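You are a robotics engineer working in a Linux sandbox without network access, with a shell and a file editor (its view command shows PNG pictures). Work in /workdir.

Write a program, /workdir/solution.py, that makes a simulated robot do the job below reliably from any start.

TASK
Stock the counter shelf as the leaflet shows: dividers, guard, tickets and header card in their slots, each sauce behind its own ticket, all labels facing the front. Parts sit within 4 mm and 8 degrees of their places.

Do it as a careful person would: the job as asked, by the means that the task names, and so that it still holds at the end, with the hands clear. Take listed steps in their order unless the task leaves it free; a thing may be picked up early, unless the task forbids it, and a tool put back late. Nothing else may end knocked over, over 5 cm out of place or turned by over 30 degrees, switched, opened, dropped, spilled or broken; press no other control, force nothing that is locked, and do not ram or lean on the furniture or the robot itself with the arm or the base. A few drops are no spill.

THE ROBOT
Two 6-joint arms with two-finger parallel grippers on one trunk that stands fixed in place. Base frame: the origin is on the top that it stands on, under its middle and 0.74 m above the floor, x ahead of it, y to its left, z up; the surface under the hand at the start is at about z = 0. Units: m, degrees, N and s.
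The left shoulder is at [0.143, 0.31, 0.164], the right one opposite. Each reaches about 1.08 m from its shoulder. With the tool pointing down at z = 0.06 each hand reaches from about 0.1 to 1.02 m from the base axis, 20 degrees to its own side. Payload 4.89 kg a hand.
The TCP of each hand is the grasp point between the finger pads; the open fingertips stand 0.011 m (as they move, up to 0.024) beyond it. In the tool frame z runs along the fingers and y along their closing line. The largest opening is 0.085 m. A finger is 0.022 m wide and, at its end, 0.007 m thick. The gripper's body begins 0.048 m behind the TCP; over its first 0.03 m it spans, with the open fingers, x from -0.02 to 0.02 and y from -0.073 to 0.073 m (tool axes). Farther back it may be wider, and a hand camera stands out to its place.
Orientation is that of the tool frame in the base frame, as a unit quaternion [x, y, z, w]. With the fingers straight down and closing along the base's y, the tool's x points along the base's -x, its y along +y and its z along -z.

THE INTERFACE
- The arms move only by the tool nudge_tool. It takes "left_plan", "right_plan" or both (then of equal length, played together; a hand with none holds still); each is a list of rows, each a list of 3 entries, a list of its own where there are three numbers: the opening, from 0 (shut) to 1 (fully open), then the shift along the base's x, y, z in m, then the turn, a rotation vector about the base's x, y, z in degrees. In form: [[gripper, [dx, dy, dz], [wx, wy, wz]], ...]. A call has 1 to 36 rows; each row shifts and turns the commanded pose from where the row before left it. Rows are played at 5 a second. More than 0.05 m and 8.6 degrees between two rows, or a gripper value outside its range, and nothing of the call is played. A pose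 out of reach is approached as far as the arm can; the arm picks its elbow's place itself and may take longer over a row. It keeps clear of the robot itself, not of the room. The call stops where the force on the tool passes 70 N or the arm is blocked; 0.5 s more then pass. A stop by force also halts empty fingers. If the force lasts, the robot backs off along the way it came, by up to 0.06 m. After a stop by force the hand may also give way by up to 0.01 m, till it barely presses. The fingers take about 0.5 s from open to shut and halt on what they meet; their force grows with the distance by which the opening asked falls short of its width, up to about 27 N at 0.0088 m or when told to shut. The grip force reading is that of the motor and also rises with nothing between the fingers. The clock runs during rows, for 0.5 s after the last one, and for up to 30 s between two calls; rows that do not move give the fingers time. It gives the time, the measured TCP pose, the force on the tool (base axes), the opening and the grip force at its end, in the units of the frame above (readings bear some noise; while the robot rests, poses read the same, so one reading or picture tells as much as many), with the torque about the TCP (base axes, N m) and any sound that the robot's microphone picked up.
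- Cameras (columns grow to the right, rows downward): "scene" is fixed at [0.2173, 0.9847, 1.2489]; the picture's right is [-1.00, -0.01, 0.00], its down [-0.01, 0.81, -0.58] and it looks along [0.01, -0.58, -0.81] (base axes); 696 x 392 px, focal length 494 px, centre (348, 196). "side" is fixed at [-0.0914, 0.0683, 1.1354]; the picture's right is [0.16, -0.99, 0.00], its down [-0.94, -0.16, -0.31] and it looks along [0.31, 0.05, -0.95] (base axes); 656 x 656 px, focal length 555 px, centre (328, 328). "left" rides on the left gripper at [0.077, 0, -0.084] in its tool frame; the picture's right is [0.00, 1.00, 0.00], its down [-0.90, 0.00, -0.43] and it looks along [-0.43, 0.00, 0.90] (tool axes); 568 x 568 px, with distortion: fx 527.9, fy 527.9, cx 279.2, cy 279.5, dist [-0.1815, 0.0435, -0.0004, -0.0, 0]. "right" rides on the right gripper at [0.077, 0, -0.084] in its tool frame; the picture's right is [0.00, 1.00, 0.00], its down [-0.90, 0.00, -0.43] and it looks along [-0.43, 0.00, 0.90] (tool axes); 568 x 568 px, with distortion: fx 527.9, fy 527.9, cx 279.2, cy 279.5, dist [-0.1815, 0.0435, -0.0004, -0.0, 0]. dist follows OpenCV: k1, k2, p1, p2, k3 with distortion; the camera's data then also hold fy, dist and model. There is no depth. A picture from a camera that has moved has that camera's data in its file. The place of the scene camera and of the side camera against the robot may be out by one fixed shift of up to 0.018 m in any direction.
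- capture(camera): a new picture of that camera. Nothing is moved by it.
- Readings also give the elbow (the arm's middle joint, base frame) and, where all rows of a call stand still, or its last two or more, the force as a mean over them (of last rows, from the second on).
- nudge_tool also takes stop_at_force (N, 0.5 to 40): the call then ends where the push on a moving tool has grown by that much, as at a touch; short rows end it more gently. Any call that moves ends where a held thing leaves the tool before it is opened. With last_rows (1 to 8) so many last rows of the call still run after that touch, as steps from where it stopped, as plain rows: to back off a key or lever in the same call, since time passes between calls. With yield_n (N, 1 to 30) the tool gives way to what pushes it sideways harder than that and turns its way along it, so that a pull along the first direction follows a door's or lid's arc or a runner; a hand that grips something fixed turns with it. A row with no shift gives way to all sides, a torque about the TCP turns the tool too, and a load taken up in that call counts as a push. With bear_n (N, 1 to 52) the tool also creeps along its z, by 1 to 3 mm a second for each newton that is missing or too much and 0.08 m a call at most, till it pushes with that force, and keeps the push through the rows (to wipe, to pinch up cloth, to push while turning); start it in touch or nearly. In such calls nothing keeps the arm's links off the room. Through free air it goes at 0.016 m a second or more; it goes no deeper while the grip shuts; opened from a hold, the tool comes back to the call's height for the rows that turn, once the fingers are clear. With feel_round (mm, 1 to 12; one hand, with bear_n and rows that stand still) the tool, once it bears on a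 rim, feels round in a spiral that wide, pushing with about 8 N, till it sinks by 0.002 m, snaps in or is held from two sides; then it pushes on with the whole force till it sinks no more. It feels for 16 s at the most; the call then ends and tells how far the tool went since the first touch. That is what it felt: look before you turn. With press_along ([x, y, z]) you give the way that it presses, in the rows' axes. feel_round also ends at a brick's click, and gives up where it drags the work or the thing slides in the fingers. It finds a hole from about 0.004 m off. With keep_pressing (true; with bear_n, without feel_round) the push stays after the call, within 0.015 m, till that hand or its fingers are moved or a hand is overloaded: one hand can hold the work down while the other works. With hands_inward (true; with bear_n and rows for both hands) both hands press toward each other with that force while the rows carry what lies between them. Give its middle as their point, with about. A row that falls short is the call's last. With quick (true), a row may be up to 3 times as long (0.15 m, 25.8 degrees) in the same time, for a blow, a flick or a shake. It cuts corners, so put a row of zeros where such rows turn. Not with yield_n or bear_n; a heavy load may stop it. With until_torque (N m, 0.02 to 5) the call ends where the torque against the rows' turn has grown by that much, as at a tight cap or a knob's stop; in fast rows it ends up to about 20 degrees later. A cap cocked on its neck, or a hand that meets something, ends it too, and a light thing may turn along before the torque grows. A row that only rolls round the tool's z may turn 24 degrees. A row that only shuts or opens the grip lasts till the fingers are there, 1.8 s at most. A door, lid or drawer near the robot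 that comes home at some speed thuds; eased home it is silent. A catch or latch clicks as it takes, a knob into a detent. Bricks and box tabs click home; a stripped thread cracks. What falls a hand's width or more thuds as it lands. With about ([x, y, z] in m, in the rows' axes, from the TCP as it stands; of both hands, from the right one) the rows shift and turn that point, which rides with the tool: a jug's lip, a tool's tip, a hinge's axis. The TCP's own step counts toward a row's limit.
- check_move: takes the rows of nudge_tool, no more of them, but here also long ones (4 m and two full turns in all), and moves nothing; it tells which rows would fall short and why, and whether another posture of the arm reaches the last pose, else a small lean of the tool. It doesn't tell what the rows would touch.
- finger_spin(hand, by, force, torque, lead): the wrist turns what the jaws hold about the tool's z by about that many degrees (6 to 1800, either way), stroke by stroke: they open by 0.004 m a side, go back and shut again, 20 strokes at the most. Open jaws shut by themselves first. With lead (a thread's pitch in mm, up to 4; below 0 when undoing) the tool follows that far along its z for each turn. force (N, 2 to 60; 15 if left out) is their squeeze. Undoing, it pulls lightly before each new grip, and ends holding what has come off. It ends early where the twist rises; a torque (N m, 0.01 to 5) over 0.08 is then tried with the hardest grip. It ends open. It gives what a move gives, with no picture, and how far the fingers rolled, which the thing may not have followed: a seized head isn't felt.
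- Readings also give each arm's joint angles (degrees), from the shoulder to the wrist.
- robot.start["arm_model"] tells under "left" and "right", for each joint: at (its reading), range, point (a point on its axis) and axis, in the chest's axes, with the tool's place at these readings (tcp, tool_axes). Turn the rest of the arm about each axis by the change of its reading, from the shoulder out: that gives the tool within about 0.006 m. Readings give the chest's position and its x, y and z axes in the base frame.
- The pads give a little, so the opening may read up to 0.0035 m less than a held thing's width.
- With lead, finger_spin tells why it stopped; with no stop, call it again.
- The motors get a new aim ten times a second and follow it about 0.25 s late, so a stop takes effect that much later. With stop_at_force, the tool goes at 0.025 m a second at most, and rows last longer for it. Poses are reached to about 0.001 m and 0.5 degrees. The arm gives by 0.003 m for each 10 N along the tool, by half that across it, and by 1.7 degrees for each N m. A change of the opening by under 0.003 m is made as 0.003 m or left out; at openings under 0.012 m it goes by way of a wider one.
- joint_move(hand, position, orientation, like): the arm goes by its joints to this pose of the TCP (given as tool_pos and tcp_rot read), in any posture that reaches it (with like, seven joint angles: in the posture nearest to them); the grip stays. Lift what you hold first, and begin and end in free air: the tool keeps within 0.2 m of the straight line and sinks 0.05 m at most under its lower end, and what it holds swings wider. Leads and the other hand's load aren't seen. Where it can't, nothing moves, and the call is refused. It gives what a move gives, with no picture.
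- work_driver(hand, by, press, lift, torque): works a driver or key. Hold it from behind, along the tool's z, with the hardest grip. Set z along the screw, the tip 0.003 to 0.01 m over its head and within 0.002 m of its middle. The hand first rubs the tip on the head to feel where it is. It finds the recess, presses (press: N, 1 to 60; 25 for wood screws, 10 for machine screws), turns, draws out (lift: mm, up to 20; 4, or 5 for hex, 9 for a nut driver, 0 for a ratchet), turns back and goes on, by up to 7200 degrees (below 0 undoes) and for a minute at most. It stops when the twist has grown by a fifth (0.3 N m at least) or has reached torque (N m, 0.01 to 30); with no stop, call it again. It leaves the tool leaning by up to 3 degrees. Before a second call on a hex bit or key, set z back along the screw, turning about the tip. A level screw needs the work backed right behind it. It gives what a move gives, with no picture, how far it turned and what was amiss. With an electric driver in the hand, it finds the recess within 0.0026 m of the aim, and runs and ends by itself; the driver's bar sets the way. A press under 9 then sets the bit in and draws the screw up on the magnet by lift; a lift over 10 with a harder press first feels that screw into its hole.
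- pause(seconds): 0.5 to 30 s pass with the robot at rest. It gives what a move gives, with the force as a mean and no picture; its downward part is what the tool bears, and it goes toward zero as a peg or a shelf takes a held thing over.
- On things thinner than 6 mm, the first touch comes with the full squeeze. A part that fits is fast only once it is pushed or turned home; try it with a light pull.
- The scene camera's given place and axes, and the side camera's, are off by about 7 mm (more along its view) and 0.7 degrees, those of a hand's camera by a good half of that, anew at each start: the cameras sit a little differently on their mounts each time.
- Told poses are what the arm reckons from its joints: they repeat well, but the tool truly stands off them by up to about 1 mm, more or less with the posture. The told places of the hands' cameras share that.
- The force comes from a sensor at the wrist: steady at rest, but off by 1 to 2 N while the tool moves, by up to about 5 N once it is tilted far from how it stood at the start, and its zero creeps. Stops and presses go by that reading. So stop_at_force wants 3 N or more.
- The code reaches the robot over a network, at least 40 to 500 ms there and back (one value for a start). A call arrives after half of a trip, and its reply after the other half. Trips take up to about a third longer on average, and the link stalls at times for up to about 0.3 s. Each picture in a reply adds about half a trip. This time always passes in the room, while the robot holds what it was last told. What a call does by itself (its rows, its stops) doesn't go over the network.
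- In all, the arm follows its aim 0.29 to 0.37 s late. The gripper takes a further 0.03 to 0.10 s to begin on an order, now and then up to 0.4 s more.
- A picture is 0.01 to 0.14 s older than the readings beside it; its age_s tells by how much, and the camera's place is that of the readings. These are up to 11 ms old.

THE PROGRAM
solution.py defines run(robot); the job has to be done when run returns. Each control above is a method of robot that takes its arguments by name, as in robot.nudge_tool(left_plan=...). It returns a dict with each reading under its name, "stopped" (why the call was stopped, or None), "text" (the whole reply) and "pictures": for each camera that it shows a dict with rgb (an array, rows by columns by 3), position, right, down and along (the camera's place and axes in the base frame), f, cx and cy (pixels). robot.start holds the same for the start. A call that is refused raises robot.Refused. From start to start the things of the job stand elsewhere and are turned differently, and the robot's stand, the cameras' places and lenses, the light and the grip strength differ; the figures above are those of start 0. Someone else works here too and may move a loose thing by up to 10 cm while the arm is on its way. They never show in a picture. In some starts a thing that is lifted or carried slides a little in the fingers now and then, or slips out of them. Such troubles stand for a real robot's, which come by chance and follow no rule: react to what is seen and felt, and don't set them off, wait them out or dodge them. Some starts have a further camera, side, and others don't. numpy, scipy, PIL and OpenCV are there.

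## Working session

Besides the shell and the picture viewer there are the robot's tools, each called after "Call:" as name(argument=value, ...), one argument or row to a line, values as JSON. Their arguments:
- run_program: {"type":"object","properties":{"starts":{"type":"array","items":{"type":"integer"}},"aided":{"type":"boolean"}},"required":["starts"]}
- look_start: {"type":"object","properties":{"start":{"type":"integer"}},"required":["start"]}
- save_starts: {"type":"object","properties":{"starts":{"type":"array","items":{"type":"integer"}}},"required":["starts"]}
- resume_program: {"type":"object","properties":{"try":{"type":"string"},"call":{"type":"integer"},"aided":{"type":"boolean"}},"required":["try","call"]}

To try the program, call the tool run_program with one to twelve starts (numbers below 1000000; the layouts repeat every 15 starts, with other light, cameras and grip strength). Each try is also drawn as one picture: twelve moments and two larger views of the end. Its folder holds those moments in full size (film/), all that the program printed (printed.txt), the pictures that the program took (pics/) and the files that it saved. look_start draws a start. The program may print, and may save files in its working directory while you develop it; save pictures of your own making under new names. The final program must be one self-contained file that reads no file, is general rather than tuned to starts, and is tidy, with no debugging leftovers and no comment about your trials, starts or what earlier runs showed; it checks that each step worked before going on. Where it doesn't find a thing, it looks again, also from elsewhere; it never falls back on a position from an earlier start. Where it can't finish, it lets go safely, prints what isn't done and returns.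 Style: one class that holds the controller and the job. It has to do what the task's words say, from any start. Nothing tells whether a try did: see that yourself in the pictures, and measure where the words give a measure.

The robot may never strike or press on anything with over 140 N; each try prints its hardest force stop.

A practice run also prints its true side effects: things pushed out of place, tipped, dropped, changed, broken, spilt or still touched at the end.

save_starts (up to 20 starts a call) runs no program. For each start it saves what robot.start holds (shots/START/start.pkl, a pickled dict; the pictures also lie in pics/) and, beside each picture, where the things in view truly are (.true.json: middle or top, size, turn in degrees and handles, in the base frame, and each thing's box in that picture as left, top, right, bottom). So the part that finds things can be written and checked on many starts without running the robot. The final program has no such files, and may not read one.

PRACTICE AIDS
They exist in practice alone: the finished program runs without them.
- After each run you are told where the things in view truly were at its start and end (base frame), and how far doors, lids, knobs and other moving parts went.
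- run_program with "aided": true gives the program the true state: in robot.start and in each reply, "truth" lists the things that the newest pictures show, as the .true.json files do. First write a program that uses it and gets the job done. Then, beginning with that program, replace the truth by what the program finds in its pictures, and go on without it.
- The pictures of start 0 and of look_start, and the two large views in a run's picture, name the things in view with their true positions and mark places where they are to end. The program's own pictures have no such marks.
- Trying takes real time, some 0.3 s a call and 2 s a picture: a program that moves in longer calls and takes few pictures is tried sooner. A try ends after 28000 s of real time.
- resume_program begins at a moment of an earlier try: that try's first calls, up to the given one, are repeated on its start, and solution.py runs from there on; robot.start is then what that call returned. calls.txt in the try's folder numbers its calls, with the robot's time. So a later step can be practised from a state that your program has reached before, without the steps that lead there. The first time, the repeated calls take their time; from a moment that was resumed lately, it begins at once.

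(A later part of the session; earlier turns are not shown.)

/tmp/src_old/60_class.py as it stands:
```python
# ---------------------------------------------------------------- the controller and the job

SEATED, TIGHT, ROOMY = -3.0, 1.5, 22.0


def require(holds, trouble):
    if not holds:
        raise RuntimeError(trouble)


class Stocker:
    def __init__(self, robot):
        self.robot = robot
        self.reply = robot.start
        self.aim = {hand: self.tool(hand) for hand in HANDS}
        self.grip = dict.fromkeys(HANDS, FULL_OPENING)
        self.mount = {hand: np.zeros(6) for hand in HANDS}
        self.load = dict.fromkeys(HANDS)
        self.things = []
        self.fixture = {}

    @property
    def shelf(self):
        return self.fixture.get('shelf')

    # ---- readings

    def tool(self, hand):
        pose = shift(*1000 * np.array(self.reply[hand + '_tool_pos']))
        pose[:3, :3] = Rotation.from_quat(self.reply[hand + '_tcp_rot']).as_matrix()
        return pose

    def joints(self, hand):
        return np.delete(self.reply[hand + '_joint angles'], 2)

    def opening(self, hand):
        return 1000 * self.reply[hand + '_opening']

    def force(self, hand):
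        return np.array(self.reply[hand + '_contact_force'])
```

```bash
cd /workdir && cat src/70_carry.py src/80_job.py src/90_run.py
```

```text
    # ---- taking and placing one thing

    def holds(self, hand, thing):
        return abs(self.opening(hand) - size_of(thing.kind)[1]) < (1.2 if thing.kind in PLATES else 5)

    def grip_on(self, hand, thing, grasp):
        """Come over a thing, check where it is, and shut the fingers on it."""
        self.park(OTHER[hand])
        self.rise(hand)
        self.set_grip(hand, opening_for(thing.kind))
        way = self.way_up(hand, thing.pose @ grasp, **self.setting(hand))
        require(self.travel(hand, skeleton(hand, way[:6][-1])[3]), f'no way to the {thing.name}')
        views = [self.picture(hand)]
        match = self.refit(views, thing, [1, 1, 0, 0, 0, 0.3], 8) if thing.kind == 'rack' else self.measure(views, thing)
        require(match > (0.45 if thing.kind in PLATES else 0.3), f'the {thing.name} is not where it was')
        require(self.creep(hand, shift(z=40) @ thing.pose @ grasp, 8) and self.creep(hand, thing.pose @ grasp, 6),
                f'the fingers meet something at the {thing.name}')
        self.set_grip(hand, 0)

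    def take(self, hand, thing, grasp):
        self.grip_on(hand, thing, grasp)
        require(self.holds(hand, thing), f'the fingers miss the {thing.name}')
        self.load[hand] = thing, squared(invert(thing.pose) @ self.tool(hand))
        thing.source = self.tool(hand) @ invert(self.load[hand][1])
        require(self.creep(hand, shift(z=20) @ self.aim[hand], 15), f'the {thing.name} does not come free')

    def let_go(self, hand):
        thing, self.load[hand] = self.load[hand][0], None
        self.set_grip(hand, opening_for(thing.kind))

    def put_back(self, hand):
        """Stand the held thing where it was taken from; if that fails, on what is below it."""
        thing, grasp = self.load[hand]
        home, slot = stand(*thing.source[:2, 3], yaw_of(thing.source), thing.source[2, 3]), 10 * (thing.kind in PLATES)
        if not (self.travel(hand, shift(z=30) @ home @ grasp) and self.approach(hand, shift(z=slot + 4) @ home @ grasp)
                and self.slot_in(hand, home, slot)):
            self.creep(hand, shift(z=-thing.pose[2, 3]) @ self.aim[hand], 4, 2)
        self.let_go(hand)

    def sight(self, hand):
        """Measure how the held thing sits in the fingers: from above, and from the side with the other hand's camera.
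        Tells whether it could be made out."""
        thing, grasp = self.load[hand]
        own, side = self.shelf_picture(hand), self.shelf_picture(OTHER[hand])
        if thing.kind in PLATES:
            thing.pose = own.tool @ shift(y=finger_offset(own)) @ invert(squared(grasp))
            match = self.refit([side], thing, [4, 0, 4, 0, 4, 0], 40, (grasp[0, 3], 0, size_of(thing.kind)[2]))
        else:
            thing.pose, pivot = own.tool @ invert(grasp), (0, 0, grasp[2, 3])
            self.refit([own], thing, [2, 2, 4, 0.2, 0.2, 0], 40, pivot)
            self.refit([own, side], thing, [1, 1, 1, 0.1, 0.1, 0], 12, pivot)
            if self.refit([side], thing, np.zeros(6), 0) < 0.4:
                self.refit([own, side], thing, [2, 2, 3, 4, 4, 0], 40, pivot)
            match = self.refit([side], thing, np.zeros(6), 0)
            self.read_label(thing, [own, side])
        seen = match > 0.3 and (thing.kind != 'ticket' or self.read_ticket(thing, side))
        self.load[hand] = thing, invert(thing.pose) @ self.tool(hand) if seen else grasp
        thing.pose = self.tool(hand) @ invert(self.load[hand][1])
        return seen

    def watch(self, hand, goal):
        """Bring the other hand to where it makes out the held thing."""
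        thing, grasp = self.load[hand]
        faces = yaw_of(goal) + np.array([90, -90] if thing.kind in ('divider', 'guard', 'header') else [90])
        for distance, aside, slant in ((230, 0, 55), (290, 25, 45), (290, -25, 60), (230, 0, 40)):
            if self.face(OTHER[hand], thing.pose[:3, 3] + 15 * UP, distance + 0.6 * size_of(thing.kind)[0], faces + aside,
                         slant, thing, joints_for(hand, goal @ grasp)) and self.sight(hand):
                return
        raise RuntimeError(f'cannot make out the {thing.name}')

    def height(self, hand, goal):
        """How far the held thing is above a pose."""
        return (self.load[hand][0].pose - goal)[2, 3]

    def push_home(self, hand, goal, slot=0):
        """Lower the held thing till it bears, more firmly once it is in a slot of this depth. Tells whether it is down."""
        for _ in range(4):
            height = self.height(hand, goal)
            free = self.creep(hand, shift(z=-6 - height) @ self.aim[hand], 3 if height > slot - 3 else 8, 1.5)
            if free or self.height(hand, goal) > height - 0.5 or self.height(hand, goal) < 1.5:
                break
        return not free and self.height(hand, goal) < 3.5

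    def slot_in(self, hand, goal, slot):
        """Push the held thing home, feeling for the slot if it meets the rim. Tells whether it is down."""
        for feel in (True, True, False):
            if self.push_home(hand, goal, slot):
                return True
            if not feel or self.height(hand, goal) > slot + 4:
                return False
            self.play(hand, [self.aim[hand]], rest=1, bear_n=6, feel_round=3, press_along=[0, 0, -1])
            self.aim[hand] = self.tool(hand)

    def seat_plate(self, hand, goal):
        """Slot a plate in; a divider is then slid to the back wall."""
        plate, grasp = self.load[hand]
        entry = goal @ shift(x=-3) if plate.kind == 'divider' else goal
        down = self.approach(hand, shift(z=RIM[plate.kind] + 3) @ entry @ grasp) and self.slot_in(hand, goal, SLOT[plate.kind])
        if down and plate.kind == 'divider':
            self.creep(hand, shift(*9 * goal[:3, 0] + 0.5 * UP) @ self.aim[hand], 5, 1)
        return down

    def seat_ticket(self, hand, goal):
        """Find the pocket by leaning the ticket on its back, which stands higher than the pane in front."""
        back, grasp = goal[:3, 1], self.load[hand][1]
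        if not (self.approach(hand, goal @ shift(0, -1.2, RIM['ticket'] + 3) @ grasp)
                and self.creep(hand, shift(z=SLOT['ticket'] + 1.7 - self.height(hand, goal)) @ self.aim[hand], 3, 1)):
            return False
        self.creep(hand, shift(*3.2 * back) @ self.aim[hand], 3, 0.5)
        if not self.creep(hand, shift(z=-7) @ self.aim[hand], 4, 1):
            return False
        self.play(hand, [shift(*-dot(back, (self.load[hand][0].pose - goal)[:3, 3]) * back) @ self.aim[hand]])
        return self.push_home(hand, goal, SLOT['ticket'])

    def seat_jar(self, hand, goal):
        jar, grasp = self.load[hand]
        astray = wrap(yaw_of(jar.pose) - yaw_of(goal))
        goal = goal @ turn(z=astray) if abs(astray) > 15 else goal
        return (self.creep(hand, shift(z=RIM[jar.kind] + 10) @ goal @ grasp) and self.approach(hand, shift(z=14) @ goal @ grasp)
                and self.push_home(hand, goal))

    def check_place(self, thing, views):
        """Measure a thing that stands on the shelf, and note whether it is as it should be. Tells whether it shows."""
        place = min((self.shelf.pose @ place for place in self.places[thing.name]),
                    key=lambda place: np.linalg.norm((place - thing.pose)[:3, 3]))
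        if thing.kind in PLATES:
            thing.pose = place
            match = self.refit(views, thing, [2, 0.3, 2, 1, 1.5, 0.2], 15)
        else:
            thing.pose = stand(*thing.pose[:2, 3], yaw_of(thing.pose), place[2, 3])
            match = self.refit(views, thing, [2, 2, 0, 0, 0, 0], 25)
            self.read_label(thing, views)
        move, spin = step_between(place, thing.pose)
        thing.done = match > 0.5 and np.linalg.norm(move) < 3.2 and np.linalg.norm(spin) < 6
        return match > 0.5

    def inspect(self, things):
        """Measure things on the shelf from its front. Tells whether they all show."""
        self.withdraw()
        views = self.look_round(self.shelf, [-20, 0, 70], 330, (50, 0, -50), 42)
        return all([self.check_place(thing, views) for thing in things])

    def deliver(self, plan):
        """Take a thing to its place while the other hand watches."""
        thing, hand, goal, watcher = plan.thing, plan.hand, plan.goal, OTHER[plan.hand]
        hover = shift(z=RIM[thing.kind] + HOVER) @ (goal @ shift(x=-7) if thing.kind == 'divider' else goal)
        seat = self.seat_jar if thing.kind in JARS else self.seat_ticket if thing.kind == 'ticket' else self.seat_plate
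        self.take(hand, thing, plan.grasp)
        require(self.travel(hand, hover @ self.load[hand][1]), f'no way with the {thing.name}')
        for along in (0, 0.9, -0.9, 0, 1.8, -1.8, None):
            require(along is not None, f'the {thing.name} does not go into its place')
            self.watch(hand, goal)
            if seat(hand, goal @ shift(x=along)):
                break
            self.creep(hand, shift(z=-self.height(hand, hover)) @ self.aim[hand], 15)
        self.let_go(hand)
        self.creep(hand, shift(z=RIM[thing.kind] + HOVER) @ self.aim[hand], 8)
        shows = self.check_place(thing, [self.shelf_picture(eye) for eye in (watcher, hand)[:1 + (thing.kind in JARS)]])
        self.park(watcher)
        self.rise(hand)
        require(shows or self.inspect([thing]), f'the {thing.name} does not show in its place')
    # ---- the job

    def goals_for(self, thing):
        """The poses in which a thing may be put next: at the place where it stands, else at a free one."""
        def stands_at(other, pose):
            return np.linalg.norm((other.pose - pose)[:3, 3]) < 22

        places = [self.shelf.pose @ place for place in self.places[thing.name]]
        free = [pose for pose in places if not any(stands_at(other, pose) for other in self.things if other is not thing)]
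        return [pose for pose in free if stands_at(thing, pose)] or (free[:1] if thing.kind in JARS else free)

    def next_plan(self, things):
        """A plan for the first of some things that has one. A jar may first be stood in its place turned another way."""
        for angle in (0, 60, -60, 120, -120):
            for thing in things:
                for goal in self.goals_for(thing) if thing.kind in JARS or angle == 0 else ():
                    plan = self.plan_carry(thing, goal @ turn(z=angle))
                    if plan:
                        return plan
        return None

    def rack_moves(self):
        """Poses of the rack, the nearest first, that are clear of all else and not far from where it stood at first."""
        rack = self.fixture['rack']
        middle = bounds_of('rack')[0] * [1, 1, 0]
        outline = np.array([(x, y, 4) for x in np.linspace(-153, 153, 21) for y in np.linspace(-22, 217, 17)])
        feet = [(SHOULDER[hand][:2], FOOT - 10) for hand in HANDS] + [(np.zeros(2), 60)]
        others = [thing for thing in self.things if thing is not rack and not stands_on(rack, thing)]

        def room(pose):
            points = apply(pose, outline)
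            return min([distance_to(thing, points).min() for thing in others]
                       + [np.linalg.norm(points[:, :2] - foot, axis=1).min() - radius for foot, radius in feet])

        least = min(room(rack.pose), 6)
        for way, angle, heading in product((12, 20, 28, 36), (0, 8, -8), range(0, 360, 30)):
            pose = shift(*apply(turn(z=heading), [way, 0, 0])) @ rack.pose @ shift(*middle) @ turn(z=angle) @ shift(*-middle)
            if room(pose) >= least and np.linalg.norm(apply(pose - self.rack_home, [middle, 0 * middle]), axis=1).max() < 42:
                yield pose

    def slide_rack(self, plates):
        """Slide the rack a little, by the ribs of an emptied holder, to where a hand gets at these plates."""
        rack, (grasps, costs) = self.fixture['rack'], grasps_of('rack')
        start, best = rack.pose, None
        before = {hand: self.grasp_room(hand, rack, start, grasps) for hand in HANDS}
        usable = [{hand: grasps_of(plate.kind)[0][self.grasp_room(hand, plate, self.goals_for(plate)[0], grasps_of(plate.kind)[0]) > TIGHT]
                   for hand in HANDS} for plate in plates]
        for pose in list(self.rack_moves()):
            self.move_with_riders(rack, pose)
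            rooms = [max(self.grasp_room(hand, plate, plate.pose, good[hand]).max(initial=0) for hand in HANDS)
                     for plate, good in zip(plates, usable)]
            gain = np.clip(np.array(rooms) - TIGHT, 0, 6) ** 0.5
            if gain.sum() > (best[0] + 0.1 if best else 0):
                for hand in HANDS:
                    room = np.minimum(before[hand], self.grasp_room(hand, rack, pose, grasps))
                    if room.max() > TIGHT:
                        best = gain.sum(), pose, hand, grasps[np.argmin(np.where(room > TIGHT, costs + 30 / room, np.inf))]
            self.move_with_riders(rack, start)
        require(best, f'no hand gets at the {plates[0].name}')
        _, pose, hand, grasp = best
        self.grip_on(hand, rack, grasp)
        self.creep(hand, pose @ invert(start) @ self.aim[hand], 20, 2)
        self.move_with_riders(rack, self.tool(hand) @ invert(grasp) if self.opening(hand) > 8 else rack.pose)
        self.move_with_riders(rack, stand(*rack.pose[:2, 3], yaw_of(rack.pose)))
        self.set_grip(hand, opening_for('rack'))

    def withdraw(self):
        """Put down whatever is held and bring both arms out of the way."""
        for hand in sorted(HANDS, key=lambda hand: -self.tool(hand)[2, 3] + 1000 * bool(self.load[hand])):
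            if self.load[hand]:
                self.put_back(hand)
            if self.grip[hand] == 0:
                self.set_grip(hand, round(self.opening(hand)) + 12)
            self.rise(hand)
            self.park(hand)

    def recover(self, thing):
        """After a mishap with a thing, find out where it and its fellows are."""
        self.withdraw()
        if stands_on(self.shelf, thing) and self.inspect([thing]):
            return
        thing.pose = thing.pose if thing.source is None else thing.source
        if thing.kind in JARS:
            self.review_tray()
        else:
            lost = self.review_rack()
            require(not lost, f'cannot find the {thing.name}')

    def complete(self, names):
        """Put everything of these names in its place."""
        for _ in range(30):
            for name in names:
                require(not self.missing(name), f'cannot find the {name}')
            things = [thing for name in names for thing in self.things if thing.name == name and not thing.done]
            if not things:
                return
            hopeful = [thing for thing in things if sum(failed.thing.name == thing.name for failed in self.failures) < 6]
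            plan = self.next_plan(hopeful)
            if plan:
                if not self.attempt(self.deliver, plan):
                    self.recover(plan.thing)
                self.failures += [plan] * (not plan.thing.done)
            else:
                plates = [thing for thing in hopeful if stands_on(self.fixture['rack'], thing)]
                self.slides += 1
                require(plates and self.slides < 6, f'cannot get the {things[0].name} into its place')
                if not self.attempt(self.slide_rack, plates):
                    self.withdraw()
                self.review_rack()
        raise RuntimeError('too many mishaps')

    def attempt(self, step, *arguments):
        """Do a part of the job; tells whether it went through."""
        try:
            step(*arguments)
            return True
        except (RuntimeError, self.robot.Refused) as trouble:
            print(f'Trouble: {trouble}.')
            return False

    def prepare(self):
        self.survey()
        for hand in HANDS:
            self.calibrate(hand)
        self.read_leaflet()
        self.review_rack()

    def stock(self):
        """Go through the leaflet's steps, look the shelf over, and put right what is amiss."""
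        for _ in range(3):
            for names in STEPS:
                if names[0] in JARS and set(names) & set(self.undone()):
                    self.review_tray()
                self.complete(names)
            self.inspect([thing for thing in self.things if thing.done])
            if not self.undone():
                return

    def undone(self):
        return [name for name, places in self.places.items()
                if sum(thing.name == name and thing.done for thing in self.things) < len(places)]

    def work(self):
        if self.attempt(self.prepare):
            self.attempt(self.stock)
        self.attempt(self.withdraw)
        print(f'Not done: {", ".join(self.undone())}.' if self.undone() else 'The shelf is stocked.')
def run(robot):
    Stocker(robot).work()
```

```bash
cd /workdir && cat src/40_vision.py src/45_labels.py src/60_class.py
```

```text
# ---------------------------------------------------------------- finding things in pictures

PLAN_STEP = 2.5
PLAN_X = np.arange(-100, 750, PLAN_STEP)
PLAN_Y = np.arange(-850, 850, PLAN_STEP)
PROFILE_STEP = 0.5
# The share of a glossy top that keeps its colour under the lamps.
GLARE = {'oyster': 0.6}


def eye_of(view):
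    return view.camera @ twist(view.mount)


def to_pixels(view, local):
    """Pixels of points in the camera's frame; points that it can't see land far outside."""
    flat = local[..., :2] / np.maximum(local[..., 2:], 1.0)
    square = np.minimum(dot(flat, flat), 1.3)[..., None]
    pixels = flat * (1 + view.lens[0] * square + view.lens[1] * square ** 2) * view.focal + view.centre
    return np.clip(np.where(local[..., 2:] > 1, pixels, -1e4), -1e4, 1e4)


def project(view, points):
    return to_pixels(view, apply(invert(eye_of(view)), points))


def pick(image, pixels, mode=cv2.INTER_LINEAR):
    """The image's values at pixels (..., 2); zero outside."""
    flat = pixels.reshape(-1, 2).astype(np.float32)
    padded = np.pad(flat, ((0, -len(flat) % 512 + 512), (0, 0))).reshape(-1, 512, 2)
    values = cv2.remap(image, padded, None, mode).reshape(-1, *image.shape[2:])
    return values[:len(flat)].reshape(pixels.shape[:-1] + image.shape[2:])


def open_pixels(view, spheres):
    """Mask of the pixels that the robot, given as spheres in the base frame, leaves open."""
    mask = np.zeros(view.rgb.shape[:2], np.uint8)
    mask[3:-3, 3:-3] = 1
    local = apply(invert(eye_of(view)), spheres[:, :3])
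    rim = np.stack([np.cos(np.arange(14) * np.pi / 7), np.sin(np.arange(14) * np.pi / 7)], -1)
    for centre, radius in zip(local, spheres[:, 3]):
        if centre[2] > 1.2 * radius + 10:
            across = unit(np.cross(centre, [0.0, 1.0, 0.0]))
            outline = centre + radius * rim @ np.array([across, unit(np.cross(centre, across))])
            cv2.fillConvexPoly(mask, to_pixels(view, outline).astype(np.int32), 0)
    return mask


def covering(view, things):
    """Mask of the pixels that things cover."""
    mask = np.zeros(view.rgb.shape[:2], np.uint8)
    for thing in things:
        for low, high in boxes_of(thing.kind):
            pixels = project(view, apply(thing.pose, list(product(*zip(low, high)))))
            if np.abs(pixels).max() < 5000:
                cv2.fillConvexPoly(mask, cv2.convexHull(pixels.astype(np.int32)), 1)
    return mask


def without(views, things):
    """The views with these things blanked out."""
    return [SimpleNamespace(**{**vars(view), 'open': view.open & (1 - covering(view, things))}) for view in views]


def in_sight(view, points, others, grow=-0.2):
    """Which points of the base frame the view shows, with other things in the way."""
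    shown = pick(view.open, project(view, points), cv2.INTER_NEAREST) > 0
    eye = eye_of(view)[:3, 3]
    for other in others:
        back = invert(other.pose)
        shown[shown] = ~hides(other.kind, apply(back, points[shown]), apply(back, eye), grow)
    return shown


def edge_evidence(view, thing, others, reach, pivot):
    """Edge strength across each visible edge sample of a thing, and how the samples move in
    the picture with a twist of the thing about its pivot and with one of the camera."""
    seen = invert(eye_of(view)) @ thing.pose
    points, ways = edge_samples(thing.kind, invert(seen)[:3, 3])
    shown = in_sight(view, apply(thing.pose, points), [o for o in others if o is not thing])
    points, ways = points[shown], ways[shown] @ seen[:3, :3].T
    local = apply(seen, points)
    pixels = to_pixels(view, local)
    slopes = np.stack([(to_pixels(view, local + 0.01 * axis) - pixels) / 0.01 for axis in np.eye(3)], -1)
    along = unit(np.einsum('nij,nj->ni', slopes, ways))
    across = along[:, ::-1] * [-1, 1]
    pull = np.einsum('ni,nij->nj', across, slopes)
    own = pull @ seen[:3, :3]
    offsets = np.arange(-reach - 2, reach + 2.01, PROFILE_STEP)
    track = pixels[:, None] + offsets[:, None] * across[:, None]
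    colour = sum(pick(view.smooth, track + s * along[:, None]) for s in (-1.2, 0, 1.2)) / 3
    change = np.linalg.norm(colour[:, 2:] - colour[:, :-2], axis=2) * pick(view.open, track[:, 1:-1], cv2.INTER_NEAREST)
    level = cv2.blur(colour.mean(2)[:, 1:-1], (21, 1)) + 25 if len(points) else change
    return SimpleNamespace(
        view=view, thing=thing, offsets=offsets[1:-1], change=change, strength=change / (change + 0.09 * level),
        by_thing=np.c_[own, np.radians(np.cross(points - pivot, own))],
        by_mount=-np.c_[pull, np.radians(np.cross(local, pull))])


def vote(evidence, spread):
    """The twist, of about this spread, that lays most edge samples on edges."""
    moves = np.concatenate([e.by_thing for e in evidence])
    strength = np.concatenate([e.strength for e in evidence]).astype(np.float32)
    if len(moves) < 5:
        return np.zeros(6)
    few = np.arange(0, len(moves), len(moves) // 700 + 1)
    moves, strength = moves[few], strength[few]
    random = np.random.default_rng(0)
    trials = random.normal(size=(2500, 6))
    for blur, scatter in ((3.0, 0.25), (2.0, 0.12), (1.2, 0.05), (0.8, 0.02), (0.6, 0.0)):
        ridge = cv2.GaussianBlur(strength, (0, 1), blur / PROFILE_STEP) - 0.7 * cv2.GaussianBlur(strength, (0, 1), 12)
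        index = np.rint(((trials * spread) @ moves.T - evidence[0].offsets[0]) / PROFILE_STEP).astype(int)
        inside = (index >= 0) & (index < strength.shape[1])
        score = (ridge[np.arange(len(moves)), index * inside] * inside).mean(1) - 0.001 * dot(trials, trials)
        best = trials[np.argsort(-score)[:60]]
        trials = np.r_[best, np.repeat(best, 15, 0) + scatter * random.normal(size=(900, 6))]
    return best[0] * spread


def nearest_edges(evidence, expected, width):
    """Offset and weight of the likeliest edge for each sample."""
    change = evidence.change
    left, middle, right = change[:, :-2], change[:, 1:-1], change[:, 2:]
    peak = (middle >= left) & (middle > right)
    offsets = evidence.offsets[1:-1] + PROFILE_STEP * peak * (right - left) / np.maximum(4 * middle - 2 * (left + right), 1e-6)
    strength = evidence.strength[:, 1:-1] * peak
    best = (strength * np.exp(-0.5 * ((offsets - expected[:, None]) / width) ** 2)).argmax(1)
    rows = np.arange(len(best))
    return offsets[rows, best], np.clip(2.5 * strength[rows, best] - 0.4, 0, 1)


def fit(views, things, others, spread, reach=0, pivot=(0, 0, 0), calibrate=False):
    """Move things until their edges lie on those of the views. Each may twist by about spread
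    round its pivot, and is first sought within reach pixels; calibrate frees the cameras' mounts.
    Gives, for each thing, the number of edge samples in sight and the share of them that match."""
    spread, pivot = np.maximum(np.array(spread, float), 1e-4), np.array(pivot, float)
    mounts = list({id(v.mount): v.mount for v in views}.values()) if calibrate else []
    starts = [thing.pose @ shift(*pivot) for thing in things]
    sigma = np.concatenate([spread] * len(things) + [[3, 3, 3, 0.4, 0.4, 0.4]] * len(mounts))
    for width in ([0] if reach else []) + [2.0, 1.3, 1.0] + [1.0] * 2 * calibrate:
        blocks, result = [], []
        for k, thing in enumerate(things):
            evidence = [edge_evidence(v, thing, others, reach if width == 0 else 5, pivot) for v in views]
            guess = vote(evidence, spread) if width == 0 and not calibrate else np.zeros(6)
            count = matched = 0
            for e in evidence:
                if width == 0 and calibrate:
                    guess = vote([e], np.hypot(spread, [3, 3, 3, 0.2, 0.2, 0.4]))
                offsets, weight = nearest_edges(e, e.by_thing @ guess, width or 1.5)
                rows = np.zeros((len(offsets), len(sigma)))
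                rows[:, 6 * k:6 * k + 6] = e.by_thing
                for m, mount in enumerate(mounts, len(things)):
                    rows[:, 6 * m:6 * m + 6] = e.by_mount * (e.view.mount is mount)
                blocks.append((rows, offsets, weight, offsets - e.by_thing @ guess))
                count, matched = count + len(offsets), matched + (weight * (np.abs(offsets) < 1.2)).sum()
            result.append((count, matched / max(count, 1)))
        rows, offsets, weight, error = (np.concatenate(part) for part in zip(*blocks))
        state = np.concatenate([untwist(invert(s) @ t.pose @ shift(*pivot)) for s, t in zip(starts, things)] + mounts)
        for _ in range(8):
            trust = 0.5 * weight / (1 + (error / (0.5 * (width or 3))) ** 2) ** 2
            step = np.linalg.solve(rows.T @ (rows * trust[:, None]) + np.diag(sigma ** -2),
                                   rows.T @ (trust * offsets) - state / sigma ** 2)
            error = offsets - rows @ step
        for k, thing in enumerate(things):
            thing.pose = thing.pose @ shift(*pivot) @ twist(step[6 * k:6 * k + 6]) @ shift(*-pivot)
        for m, mount in enumerate(mounts, len(things)):
            mount += step[6 * m:6 * m + 6]
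    return result


def finger_offset(view):
    """How far to the side of the tool's middle the fingers stand, when they are nearly shut."""
    y, z = np.meshgrid(np.arange(-15, 15.01, 0.1), np.arange(-6, 21))
    strip = np.log(pick(view.smooth, project(view, apply(view.tool, np.stack([11 + 0 * y, y, z], -1)))).mean(2) + 10)
    slopes = np.tanh(np.diff(strip, axis=1) / 0.04) * np.exp(-0.5 * (y[:, 1:] / 6) ** 2)
    return 0.05 * np.argmin(sum(np.convolve(row, row) for row in slopes)) - 14.95


def plan_layer(views, height):
    """Mean colour and edge direction (as a doubled angle) that the views give for a level plane."""
    x, y = np.meshgrid(PLAN_X, PLAN_Y, indexing='ij')
    points = np.stack([x, y, np.full_like(x, height)], -1)
    total = np.zeros(x.shape + (6,), np.float32)
    for view in views:
        pixels = project(view, points).astype(np.float32)
        away = eye_of(view)[:3, 3] - points
        shown = cv2.erode(cv2.remap(view.open, pixels, None, cv2.INTER_NEAREST), np.ones((5, 5), np.uint8))
        weight = shown * (away[..., 2] ** 2 / dot(away, away)) ** 2
        colour = np.log(cv2.remap(view.smooth, pixels, None, cv2.INTER_LINEAR) / view.white + 0.05)
        dx, dy = cv2.Sobel(colour, -1, 0, 1) / 8, cv2.Sobel(colour, -1, 1, 0) / 8
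        scale = dot(dx, dx) + dot(dy, dy) + 0.012
        total += np.dstack([colour, (dot(dy, dy) - dot(dx, dx)) / scale, -2 * dot(dx, dy) / scale,
                            np.ones_like(x)]) * weight[..., None]
    return total[..., :3] / (total[..., 5:] + 1e-6), total[..., 3:5] / (total[..., 5:] + 0.1)


def level_edges(parts):
    """The nearly level edges that show from above, of (kind, pose) parts, grouped by height."""
    eye = np.array([0, 0, 3000.0])
    samples = []
    for kind, pose in parts:
        points, ways = edge_samples(kind, apply(invert(pose), eye))
        points, ways = apply(pose, points), ways @ pose[:3, :3].T
        samples.append(np.c_[points, np.arctan2(ways[:, 1], ways[:, 0])][np.abs(ways[:, 2]) < 0.55])
    samples = np.concatenate(samples)
    level = np.rint(samples[:, 2] / 14)
    return [samples[level == k] for k in np.unique(level) if (level == k).sum() > 0.03 * len(samples)]


def plan_scores(views, parts, yaws):
    """For each yaw, how well the level edges of the parts fit at each point of the plan."""
    groups = level_edges(parts)
    every = sum(map(len, groups)) // 220 + 1
    pad = 130
    scores = np.zeros((len(yaws), len(PLAN_X), len(PLAN_Y)), np.float32)
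    for group in groups:
        field = cv2.GaussianBlur(plan_layer(views, np.median(group[:, 2]))[1], (0, 0), 0.7)
        field = np.pad(np.moveaxis(field, 2, 0), ((0, 0), (pad, pad), (pad, pad)))
        for score, yaw in zip(scores, yaws):
            cells = np.rint(apply(turn(z=yaw), group[::every, :3]) / PLAN_STEP).astype(int) + pad
            for (i, j, _), angle in zip(cells, 2 * (group[::every, 3] + np.radians(yaw))):
                for channel, weight in zip(field, (np.cos(angle), np.sin(angle))):
                    cv2.scaleAdd(channel[i:i + len(PLAN_X), j:j + len(PLAN_Y)], float(weight), score, score)
    return scores / sum(len(group[::every]) for group in groups)


def plan_peaks(scores, yaws, count, apart):
    """The best few (score, pose) of a plan, at least so far apart."""
    best, peaks = scores.max(0), []
    for _ in range(count):
        i, j = np.unravel_index(best.argmax(), best.shape)
        peaks.append((float(best[i, j]), stand(PLAN_X[i], PLAN_Y[j], yaws[scores[:, i, j].argmax()])))
        cv2.circle(best, (int(j), int(i)), int(apart / PLAN_STEP), -1.0, -1)
    return peaks


def sauce_likeness(kind, colour):
    """How well colours (logarithms, against white) suit the top of a sauce, from 0 to 1."""
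    red, blue, light = colour[..., 0] - colour[..., 1], colour[..., 2] - colour[..., 1], colour.mean(-1)
    limits = {'peanut': [(light + 0.65) / 0.25, (0.2 - np.abs(red)) / 0.08],
              'sesame': [(-red - 0.1) / 0.15],
              'hot pot': [(red - 0.2) / 0.15, (red + 1.3 * blue) / 0.2, (light + 1.9) / 0.3],
              'oyster': [(-1.0 - light) / 0.3, (red + 0.15) / 0.1]}[kind]
    return np.clip(np.min(limits, axis=0), 0, 1)


def jar_peaks(views, kind, count, middle, radius):
    """The likeliest (score, pose) for an upright jar of a kind within a radius of a point and at its level."""
    height = 101 if kind == 'oyster' else size_of(kind)[2]
    colour, field = plan_layer(views, middle[2] + height)
    x, y = np.mgrid[-14:15, -14:15] * PLAN_STEP
    ring = np.exp(-0.5 * ((np.hypot(x, y) - 25.5) / 2.5) ** 2)
    disc = 1.0 * (np.hypot(x, y) < 21)
    angle = 2 * np.arctan2(y, x) + np.pi
    edge = sum(cv2.filter2D(field[..., k], -1, ring * wave(angle) / ring.sum()) for k, wave in enumerate((np.cos, np.sin)))
    inside = cv2.filter2D(sauce_likeness(kind, colour), -1, disc / disc.sum())
    near = np.hypot(PLAN_X[:, None] - middle[0], PLAN_Y - middle[1]) < radius
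    peaks = plan_peaks((edge * np.minimum(inside / GLARE.get(kind, 1), 1) ** 2 * near)[None], [0.0], count, 45)
    return [(score, shift(z=middle[2]) @ pose) for score, pose in peaks]
# ---------------------------------------------------------------- reading labels, tickets and the leaflet

TURNS = np.arange(0, 360, 2.0)


def ring_blur(sigma):
    weights = np.exp(-0.5 * (wrap(TURNS[:, None] - TURNS) / sigma) ** 2)
    return (weights / weights.sum(0)).astype(np.float32)


def height_blur(heights, sigma):
    weights = np.exp(-0.5 * ((heights[:, None] - heights) / sigma) ** 2)
    return (weights / weights.sum(1, keepdims=True)).astype(np.float32)


def tones(colours, floor):
    """Lightness, red against blue and green against both, as logarithms, of colours (3, ...)."""
    return np.tensordot(np.float32([[0.3, 0.59, 0.11], [1, 0, -1], [-0.5, 1, -0.5]]), np.log(colours + floor), 1)


@lru_cache(maxsize=None)
def label_sketch(kind):
    """Heights on a label, and its tones by turn of the jar, tone, height and angle."""
    heights = np.arange(LABELS[kind][0][2] + 2, LABELS[kind][0][3] - 1.5, 1.5)
    sketch = np.zeros((len(heights), len(TURNS), 3), np.float32)
    for begin, end, foot, top, colour in LABELS[kind]:
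        sketch[np.ix_((heights > foot) & (heights < top), (TURNS - begin) % 360 <= end - begin)] = colour
    sketch = 0.85 * tones(height_blur(heights, 1.5) @ np.moveaxis(sketch, 2, 0) @ ring_blur(2.5), 16)
    return heights, np.array([np.roll(sketch, k, 2) for k in range(len(TURNS))])


def label_scores(view, jar, others):
    """How much speaks, in a view, for each further turn of a jar about its axis. Shade and colour cast are allowed for."""
    heights, sketches = label_sketch(jar.kind)
    out = np.c_[np.sin(np.radians(TURNS)), -np.cos(np.radians(TURNS)), 0 * TURNS]
    points = apply(jar.pose, size_of(jar.kind)[0] / 2 * out + heights[:, None, None] * UP)
    way = apply(invert(jar.pose), eye_of(view)[:3, 3]) - apply(invert(jar.pose), points)
    weight = np.clip(4 * (dot(unit(way), out) - 0.12), 0, 1) * np.clip(3 * dot(unit(way[..., :2]), out[:, :2]) - 0.6, 0, 1)
    weight[weight > 0] *= in_sight(view, points[weight > 0], [o for o in others if o is not jar], 1.0)
    weight = (weight * np.minimum(350 / np.linalg.norm(way, axis=-1), 1.3) ** 2).astype(np.float32)
    if not weight.any():
        return np.zeros(len(TURNS))
    seen = np.moveaxis(pick(view.smooth, project(view, points)), 2, 0)
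    seen = (seen * weight) @ ring_blur(2.5) / (weight @ ring_blur(2.5) + 1e-6)
    shown = weight.any(0)
    misfit = tones(seen, 0.13 * np.average(seen[1], weights=weight) + 0.1)[..., shown] - sketches[..., shown]
    weight, down, across = weight[:, shown], height_blur(heights, 8), ring_blur(15)[np.ix_(shown, shown)]
    shade = down @ (misfit[:, 0] * weight) @ across / (down @ weight @ across + 1e-6)
    cast = 0.5 * (misfit[:, 1:] * weight).sum((2, 3), keepdims=True) / weight.sum()
    error = (misfit[:, 0] - shade) ** 2 + 0.2 * ((misfit[:, 1:] - cast) ** 2).sum(1)
    return -0.0225 * (weight * np.log1p(error / 0.0225)).sum((1, 2))


def best_turn(scores):
    """The turn that most speaks for, and its lead over any turn well apart from it."""
    best = scores.argmax()
    left, middle, right = scores[np.arange(best - 1, best + 2) % len(scores)]
    angle = TURNS[best] + (right - left) / max(2 * middle - left - right, 1e-6)
    return wrap(angle), middle - scores[np.abs(wrap(TURNS - angle)) > 25].max()


def colour_at(views, thing, points, others):
    """The middling colour (logarithms, against white) at points of a thing, or None where few of them show."""
    points = apply(thing.pose, points)
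    seen = [pick(view.smooth, project(view, points[in_sight(view, points, [o for o in others if o is not thing])])) / view.white
            for view in views]
    seen = np.concatenate([np.zeros((0, 3))] + seen)
    return np.log(np.median(seen, 0) + 0.04) if len(seen) > len(points) / 6 else None


def ticket_sauce(view, ticket, others):
    """The sauce that a ticket is for, or None where its colours don't tell."""
    ground, *colours = [colour_at([view], ticket, [(x, -0.8, z) for x, z in product(*patch)], others) for patch in TICKET_PATCHES]
    shown = [k for k, colour in enumerate(colours) if colour is not None]
    if ground is None or len(shown) < 2:
        return None
    misfits = sorted((sum(np.sum((colours[k] - ground - known[k]) ** 2) for k in shown), sauce)
                     for sauce, known in TICKET_COLOURS.items())
    return misfits[0][1] if misfits[0][0] < 0.6 * misfits[1][0] else None


def lane_order(colours):
    """The sauces whose tops have these colours, or None where another order would suit nearly as well."""
    orders = sorted((sum(map(sauce_likeness, order, colours)), order) for order in permutations(SAUCES))
    return orders[-1][1] if orders[-1][0] > orders[-2][0] + 0.8 else None
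# ---------------------------------------------------------------- the controller and the job

# Room in mm: what a thing in its slot seems to lack, what a hand needs at a grasp, and what it wants on the way.
SEATED, TIGHT, ROOMY = -3.0, 1.5, 22.0
# How far above its rim a thing is held while it is looked at.
HOVER = 14


def require(holds, trouble):
    if not holds:
        raise RuntimeError(trouble)


class Stocker:
    def __init__(self, robot):
        self.robot = robot
        self.reply = robot.start
        self.aim = {hand: self.tool(hand) for hand in HANDS}
        self.grip = dict.fromkeys(HANDS, FULL_OPENING)
        self.mount = {hand: np.zeros(6) for hand in HANDS}
        self.load = dict.fromkeys(HANDS)
        self.last_way = dict.fromkeys(HANDS)
        self.things = []
        self.fixture = {}
        self.rack_home = None
        self.failures = []
        self.slides = 0
        self.places = places_for(SAUCES)

    @property
    def shelf(self):
        return self.fixture.get('shelf')

    # ---- readings

    def tool(self, hand):
        pose = shift(*1000 * np.array(self.reply[hand + '_tool_pos']))
        pose[:3, :3] = Rotation.from_quat(self.reply[hand + '_tcp_rot']).as_matrix()
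        return pose

    def joints(self, hand):
        return np.delete(self.reply[hand + '_joint angles'], 2)

    def opening(self, hand):
        return 1000 * self.reply[hand + '_opening']

    def force(self, hand):
        return np.array(self.reply[hand + '_contact_force'])
```

```bash
cd /workdir && cat src/62_plan.py src/63_move.py
```

```text
    # ---- planning

    def room(self, hand, joints, opening, load=None, skip=(), idle=None, high=False):
        """The least room, in mm, that an arm has in each of some postures (n, 6). load is a thing
        and its grasp, skip are things to ignore, idle is the other arm's posture; with high, it
        counts as little room to be lower than the tallest loose thing."""
        spare = np.minimum(joints - JOINT_LOW, JOINT_HIGH - joints).min(1)
        valid = spare > -4
        room = np.where(valid, np.maximum(TIGHT + 4 * spare, 0.5), -100)
        if not valid.any():
            return room
        joints, other = joints[valid], OTHER[hand]
        idle = self.joints(other) if idle is None else idle
        tool, held = hand_spheres(round(opening)), np.zeros((0, 4))
        if load:
            held, skip = carry(invert(load[1]), thing_spheres(load[0].kind)), (*skip, load[0])
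        elbow, _, across, poses = skeleton(hand, joints)
        spheres = np.concatenate([arm_spheres(hand, joints), carry(poses, np.r_[tool, held])], 1)
        centres, radii = spheres[..., :3], spheres[..., 3]
        gaps = np.minimum(centres[..., 2] - radii, 160)
        if high:
            gaps = np.minimum(gaps, np.maximum(gaps - 115, 3 + gaps / 40))
        if self.shelf:
            gaps = np.minimum(gaps, box_distance(apply(invert(self.shelf.pose), centres), BEYOND) - radii)
        gaps = np.minimum(gaps, 40)
        gaps[:, :13] = 40
        for thing in self.things:
            if not any(thing is skipped for skipped in skip):
                middle, extent = bounds_of(thing.kind)
                off = centres - apply(thing.pose, middle)
                near = dot(off, off) < (extent + radii + gaps) ** 2
                near[:, :3] = False
                gaps[near] = np.minimum(gaps[near], distance_to(thing, centres[near]) - radii[near])
        gaps[:, 3] *= 8
        gaps[:, 4:33] -= 3
        hanging = skeleton(other, idle)[3]
        fixed = arm_capsules(other, idle) + [(hanging[:3, 3], apply(hanging, [20, 0, -90]), 75)]
        fixed = MAST + fixed[:3] + [(a, b, radius + 12) for a, b, radius in fixed[3:]]
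        own = [(a[:, None], b[:, None], radius) for a, b, radius in arm_capsules(hand, joints)]
        for first, (a, b, radius) in [(4, c) for c in fixed] + [(21, c) for c in own[:4]] + [(30, own[4])]:
            apart = segment_distance(centres[:, first:], np.array(a, float), np.array(b, float)) - radius
            apart[:, 33 + len(tool) - first:] += 18 if radius == FOOT else -6
            gaps[:, first:] = np.minimum(gaps[:, first:], 2 * (apart - radii[:, first:]) - 4)
        # An upper arm that leans forward needs more room from the mast than its shape tells.
        flank = 0.15 * SHOULDER[hand] + 0.85 * elbow + 140 * across
        mast = segment_distance(flank, *np.array(MAST[1][:2], float)) - 130 + np.maximum(30 - joints[:, 1], 0)
        room[valid] = np.min([room[valid], gaps.min(1), np.maximum(2 * mast, 0.5)], 0)
        return room

    def way_up(self, hand, pose, **setting):
        """Postures straight up from a pose, as far as it takes to have room."""
        joints = joints_for(hand, np.array([shift(z=z) @ pose for z in range(0, 260, 12)]))
        room = self.room(hand, joints, high=True, **setting)
        bare = self.room(hand, joints, **{**setting, 'load': None, 'skip': setting['load'][:1]}) if setting['load'] else room
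        blocked = (bare < min(bare[0], TIGHT) - 1) | (room < min(room[0], SEATED))
        count = np.argmax(np.r_[False, blocked[1:], True])
        return joints[:np.argmax(np.minimum(room[:count], ROOMY) - 0.02 * np.arange(count)) + 1]

    def detours(self, hand, a, b, **setting):
        """Lists of corner postures from one posture to another: ever higher ones, then ones to the side."""
        for share in (0, 0.12, 0.25, 0.5, 1):
            yield a, raised(a, share), raised(b, share), b
        for share in (0.5, 1):
            top = raised(raised(a, share), share)
            yield a, top, np.r_[b[0], top[1:]], raised(b, share), b
        random = np.random.default_rng(0)
        aside = random.normal(size=(150, 6)) * [35, 15, 25, 20, 15, 30]
        aside[:, 3] += aside[:, 1] + aside[:, 2]
        aside[:, 3:5] *= [[1, 0]] if setting['load'] else 1
        corners = a + random.uniform(size=(150, 1)) * (b - a) + aside
        corners = corners[self.room(hand, corners, high=True, **setting) > ROOMY]
        for corner in sorted(corners, key=lambda c: np.abs(c - a)[:3].max() + np.abs(c - b)[:3].max())[:24]:
            yield a, corner, b

    def crossings(self, hand, a, b, **setting):
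        """Ways of postures from one to another: the detours that have room, then the least cramped."""
        ends = self.room(hand, np.array([a, b]), high=True, **setting)
        if ends[1] < 0 or ends[0] < (0 if setting['load'] else SEATED):
            return
        cramped = []
        for corners in self.detours(hand, a, b, **setting):
            joints = np.concatenate([joint_line(*pair) for pair in zip(corners, corners[1:])])
            room = self.room(hand, joints, high=True, **setting)
            gone = np.cumsum(np.abs(np.diff(np.r_[[a], joints], axis=0))[:, :3].max(1))
            lack = (np.minimum(np.minimum(ends[0] + gone, ends[1] + gone[-1] - gone) - 1, ROOMY - 4) - room).max()
            if room.min() > min(ends[0] - 1, TIGHT):
                if lack < 2:
                    yield joints
                elif lack < 14:
                    cramped.append((lack + len(joints) / 20, joints))
        yield from (joints for _, joints in sorted(cramped, key=lambda way: way[0]))

    def routes(self, hand, start, goal, **setting):
        """Ways of postures from one pose to another: straight up, across with room, straight down."""
        up, down = self.way_up(hand, start, **setting), self.way_up(hand, goal, **setting)[::-1]
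        return (np.concatenate([up, across, down[1:]]) for across in self.crossings(hand, up[-1], down[0], **setting))

    def parking(self, hand):
        """The upright posture that is turned as far out of the way as the things round the foot allow."""
        swing = joint_line(np.r_[self.joints(hand)[0], PARKED[1:]], PARKED)
        housing = arm_spheres(hand, swing)[:, 3]
        gaps = np.min([distance_to(thing, housing[:, :3]) - housing[:, 3] for thing in self.things], 0)
        free = np.argmax(np.r_[gaps < min(gaps[0], 1), True])
        return swing[max(free - 1 - 4 * (free < len(swing)), 0)]

    def grasp_room(self, hand, thing, pose, grasps):
        """The room that a hand has with each grasp of a thing at a pose, and just above it."""
        setting = dict(opening=opening_for(thing.kind), skip=(thing,), idle=self.parking(OTHER[hand]))
        joints = joints_for(hand, pose @ grasps)
        room = np.fmin(self.room(hand, joints, **setting), (JOINT_HIGH[5] - np.abs(joints[:, 5])) / 2)
        fits = room > TIGHT
        above = self.room(hand, joints_for(hand, shift(z=50) @ pose @ grasps[fits]), **setting)
        room[fits] = np.minimum(room[fits], above)
        return room

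    def can_carry(self, hand, thing, grasp, goal):
        """Whether there are ways to a thing and on with it to a pose, and the robot accepts them."""
        setting = dict(opening=opening_for(thing.kind), idle=self.parking(OTHER[hand]))
        onward = next(self.routes(hand, thing.pose @ grasp, goal @ grasp, load=(thing, grasp), **setting), None)
        if onward is None or self.room(hand, onward, load=(thing, grasp), **setting).min() < SEATED:
            return False
        toward = next(self.routes(hand, self.aim[hand], thing.pose @ grasp, load=None, skip=(thing,), **setting), None)
        if toward is None:
            return False
        self.park(OTHER[hand])
        return self.accepts(hand, [toward, onward], setting['opening'])

    def plan_carry(self, thing, goal):
        """The best hand and grasp to take a thing to a pose, or None. Grasps like those that failed are shunned."""
        grasps, costs = grasps_of(thing.kind)
        costs = np.tile(costs, (2, 1))

        def likeness(grasp):
            unlike = ((grasps - grasp)[:, :3] * [1, 1, 1, 0.02]) ** 2
            return np.exp(-4 * unlike.sum((1, 2))) + 0.5 * np.exp(-20 * unlike[..., 2].sum(1))

        for cost, hand in zip(costs, HANDS):
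            room = self.grasp_room(hand, thing, goal, grasps)
            fits = room > TIGHT
            room[fits] = np.minimum(room[fits], self.grasp_room(hand, thing, thing.pose, grasps[fits]))
            cost += np.where(room > TIGHT, 30 / np.maximum(room, TIGHT), np.inf)
            cost += np.linalg.norm((thing.pose[:3, 3] - SHOULDER[hand])[:2]) / 200
            cost += sum(1.5 + 2 * likeness(failed.grasp) for failed in self.failures
                        if failed.thing.name == thing.name and failed.hand == hand)
        for _ in range(min(np.isfinite(costs).sum(), 20)):
            side, best = np.unravel_index(costs.argmin(), costs.shape)
            if self.can_carry(HANDS[side], thing, grasps[best], goal):
                return SimpleNamespace(thing=thing, hand=HANDS[side], grasp=grasps[best], goal=goal)
            costs[side] += 2 * likeness(grasps[best])
            costs[side, best] = np.inf
        return None
    # ---- moving

    def rows(self, hand, poses, opening):
        steps = [step_between(a, b) for a, b in zip([self.aim[hand], *poses], poses)]
        return [[opening / FULL_OPENING, (move / 1000).round(7).tolist(), spin.round(5).tolist()] for move, spin in steps]

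    def accepts(self, hand, ways, opening):
        """Whether the robot finds nothing against some ways of postures, one after the other."""
        poses = []
        for way in (paced(hand, way) for way in ways):
            count = min(len(way), 36 // len(ways))
            poses.extend(way[len(way) * np.arange(1, count + 1) // count - 1])
        try:
            return 'short' not in self.robot.check_move(**{hand + '_plan': self.rows(hand, poses, opening)})['text']
        except self.robot.Refused:
            return False

    def play(self, hand, poses, rest=2, **options):
        """Lead a hand through poses, one a row. Tells whether it came through without a stop."""
        rows = self.rows(hand, [*poses] + [poses[-1]] * rest, self.grip[hand])
        self.aim[hand] = poses[-1]
        for first in range(0, len(rows), 36):
            self.reply = self.robot.nudge_tool(**{hand + '_plan': rows[first:first + 36]}, **options)
            stopped = self.reply['stopped'] or 'out of reach' in self.reply['text']
            if stopped:
                self.aim[hand] = self.tool(hand)
            if self.load[hand]:
                thing, grasp = self.load[hand]
                thing.pose = self.tool(hand) @ invert(grasp)
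                if 'left the tool' in self.reply['text'] or not self.holds(hand, thing):
                    self.load[hand] = None
                    raise RuntimeError(f'the {thing.name} has slipped out of the fingers')
            if stopped:
                return False
        return True

    def follow(self, hand, ways):
        """Go along the first of some ways of postures that the robot accepts. Tells whether the hand arrived."""
        joints = next((way for way in islice(ways, 5) if self.accepts(hand, [way], self.grip[hand])), None)
        if joints is None:
            return False
        self.last_way[hand], poses = joints, paced(hand, joints)
        for rest in (poses, poses[-1:], poses[-1:]):
            if not self.play(hand, rest):
                break
            move, spin = step_between(self.tool(hand), poses[-1])
            if np.linalg.norm(move) < 4 and np.linalg.norm(spin) < 2:
                return True
        self.aim[hand] = self.tool(hand)
        return False

    def posture(self, hand):
        joints = joints_for(hand, self.aim[hand])
        return joints if np.isfinite(joints).all() else self.joints(hand)

    def setting(self, hand):
        return dict(opening=max(self.grip[hand], self.opening(hand)), load=self.load[hand])

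    def travel(self, hand, pose):
        return self.follow(hand, self.routes(hand, self.aim[hand], pose, **self.setting(hand)))

    def creep(self, hand, pose, force=5, step=5.0):
        """Go straight to a pose, but stop at a touch. Tells whether the way was free."""
        return self.play(hand, line(self.aim[hand], pose, step, 2), stop_at_force=force)

    def approach(self, hand, pose):
        """Come down to a pose in short steps, each making up for the play in the joints that the last one showed."""
        move, spin = np.zeros(3), np.zeros(3)
        for height in (9, 6, 4, 2, 0):
            wanted = shift(z=height) @ pose
            aim = turn(*spin) @ wanted
            aim[:3, 3] = wanted[:3, 3] + move
            if not self.creep(hand, aim, 4):
                return False
            short = step_between(self.tool(hand), wanted)
            move, spin = move + short[0] * [1, 1, 0], spin + short[1]
        return True

    def rise(self, hand):
        """Go straight up until the hand is clear of everything."""
        way = self.way_up(hand, self.aim[hand], **self.setting(hand))
        if len(way) > 1:
            self.creep(hand, skeleton(hand, way[-1])[3], 12)

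    def set_grip(self, hand, opening):
        if self.grip[hand] != opening:
            self.grip[hand] = opening
            self.play(hand, [self.aim[hand]], rest=4)

    def park(self, hand):
        """Bring an arm out of the way; where no way leads there, it first goes back the way it came."""
        goal, back, setting = self.parking(hand), self.last_way[hand], self.setting(hand)
        for _ in range(2):
            up = self.way_up(hand, self.aim[hand], **setting)
            if np.abs(up[0] - goal).max() < 3 or self.follow(
                    hand, (np.r_[up, across] for across in self.crossings(hand, up[-1], goal, **setting))):
                return
            if back is not None and np.abs(back[-1] - up[0]).max() < 12 and self.room(hand, back, **setting).min() > SEATED:
                self.follow(hand, [np.r_[up[:1], back[::-1]]])
        raise RuntimeError(f'the {hand} arm cannot get out of the way')
```

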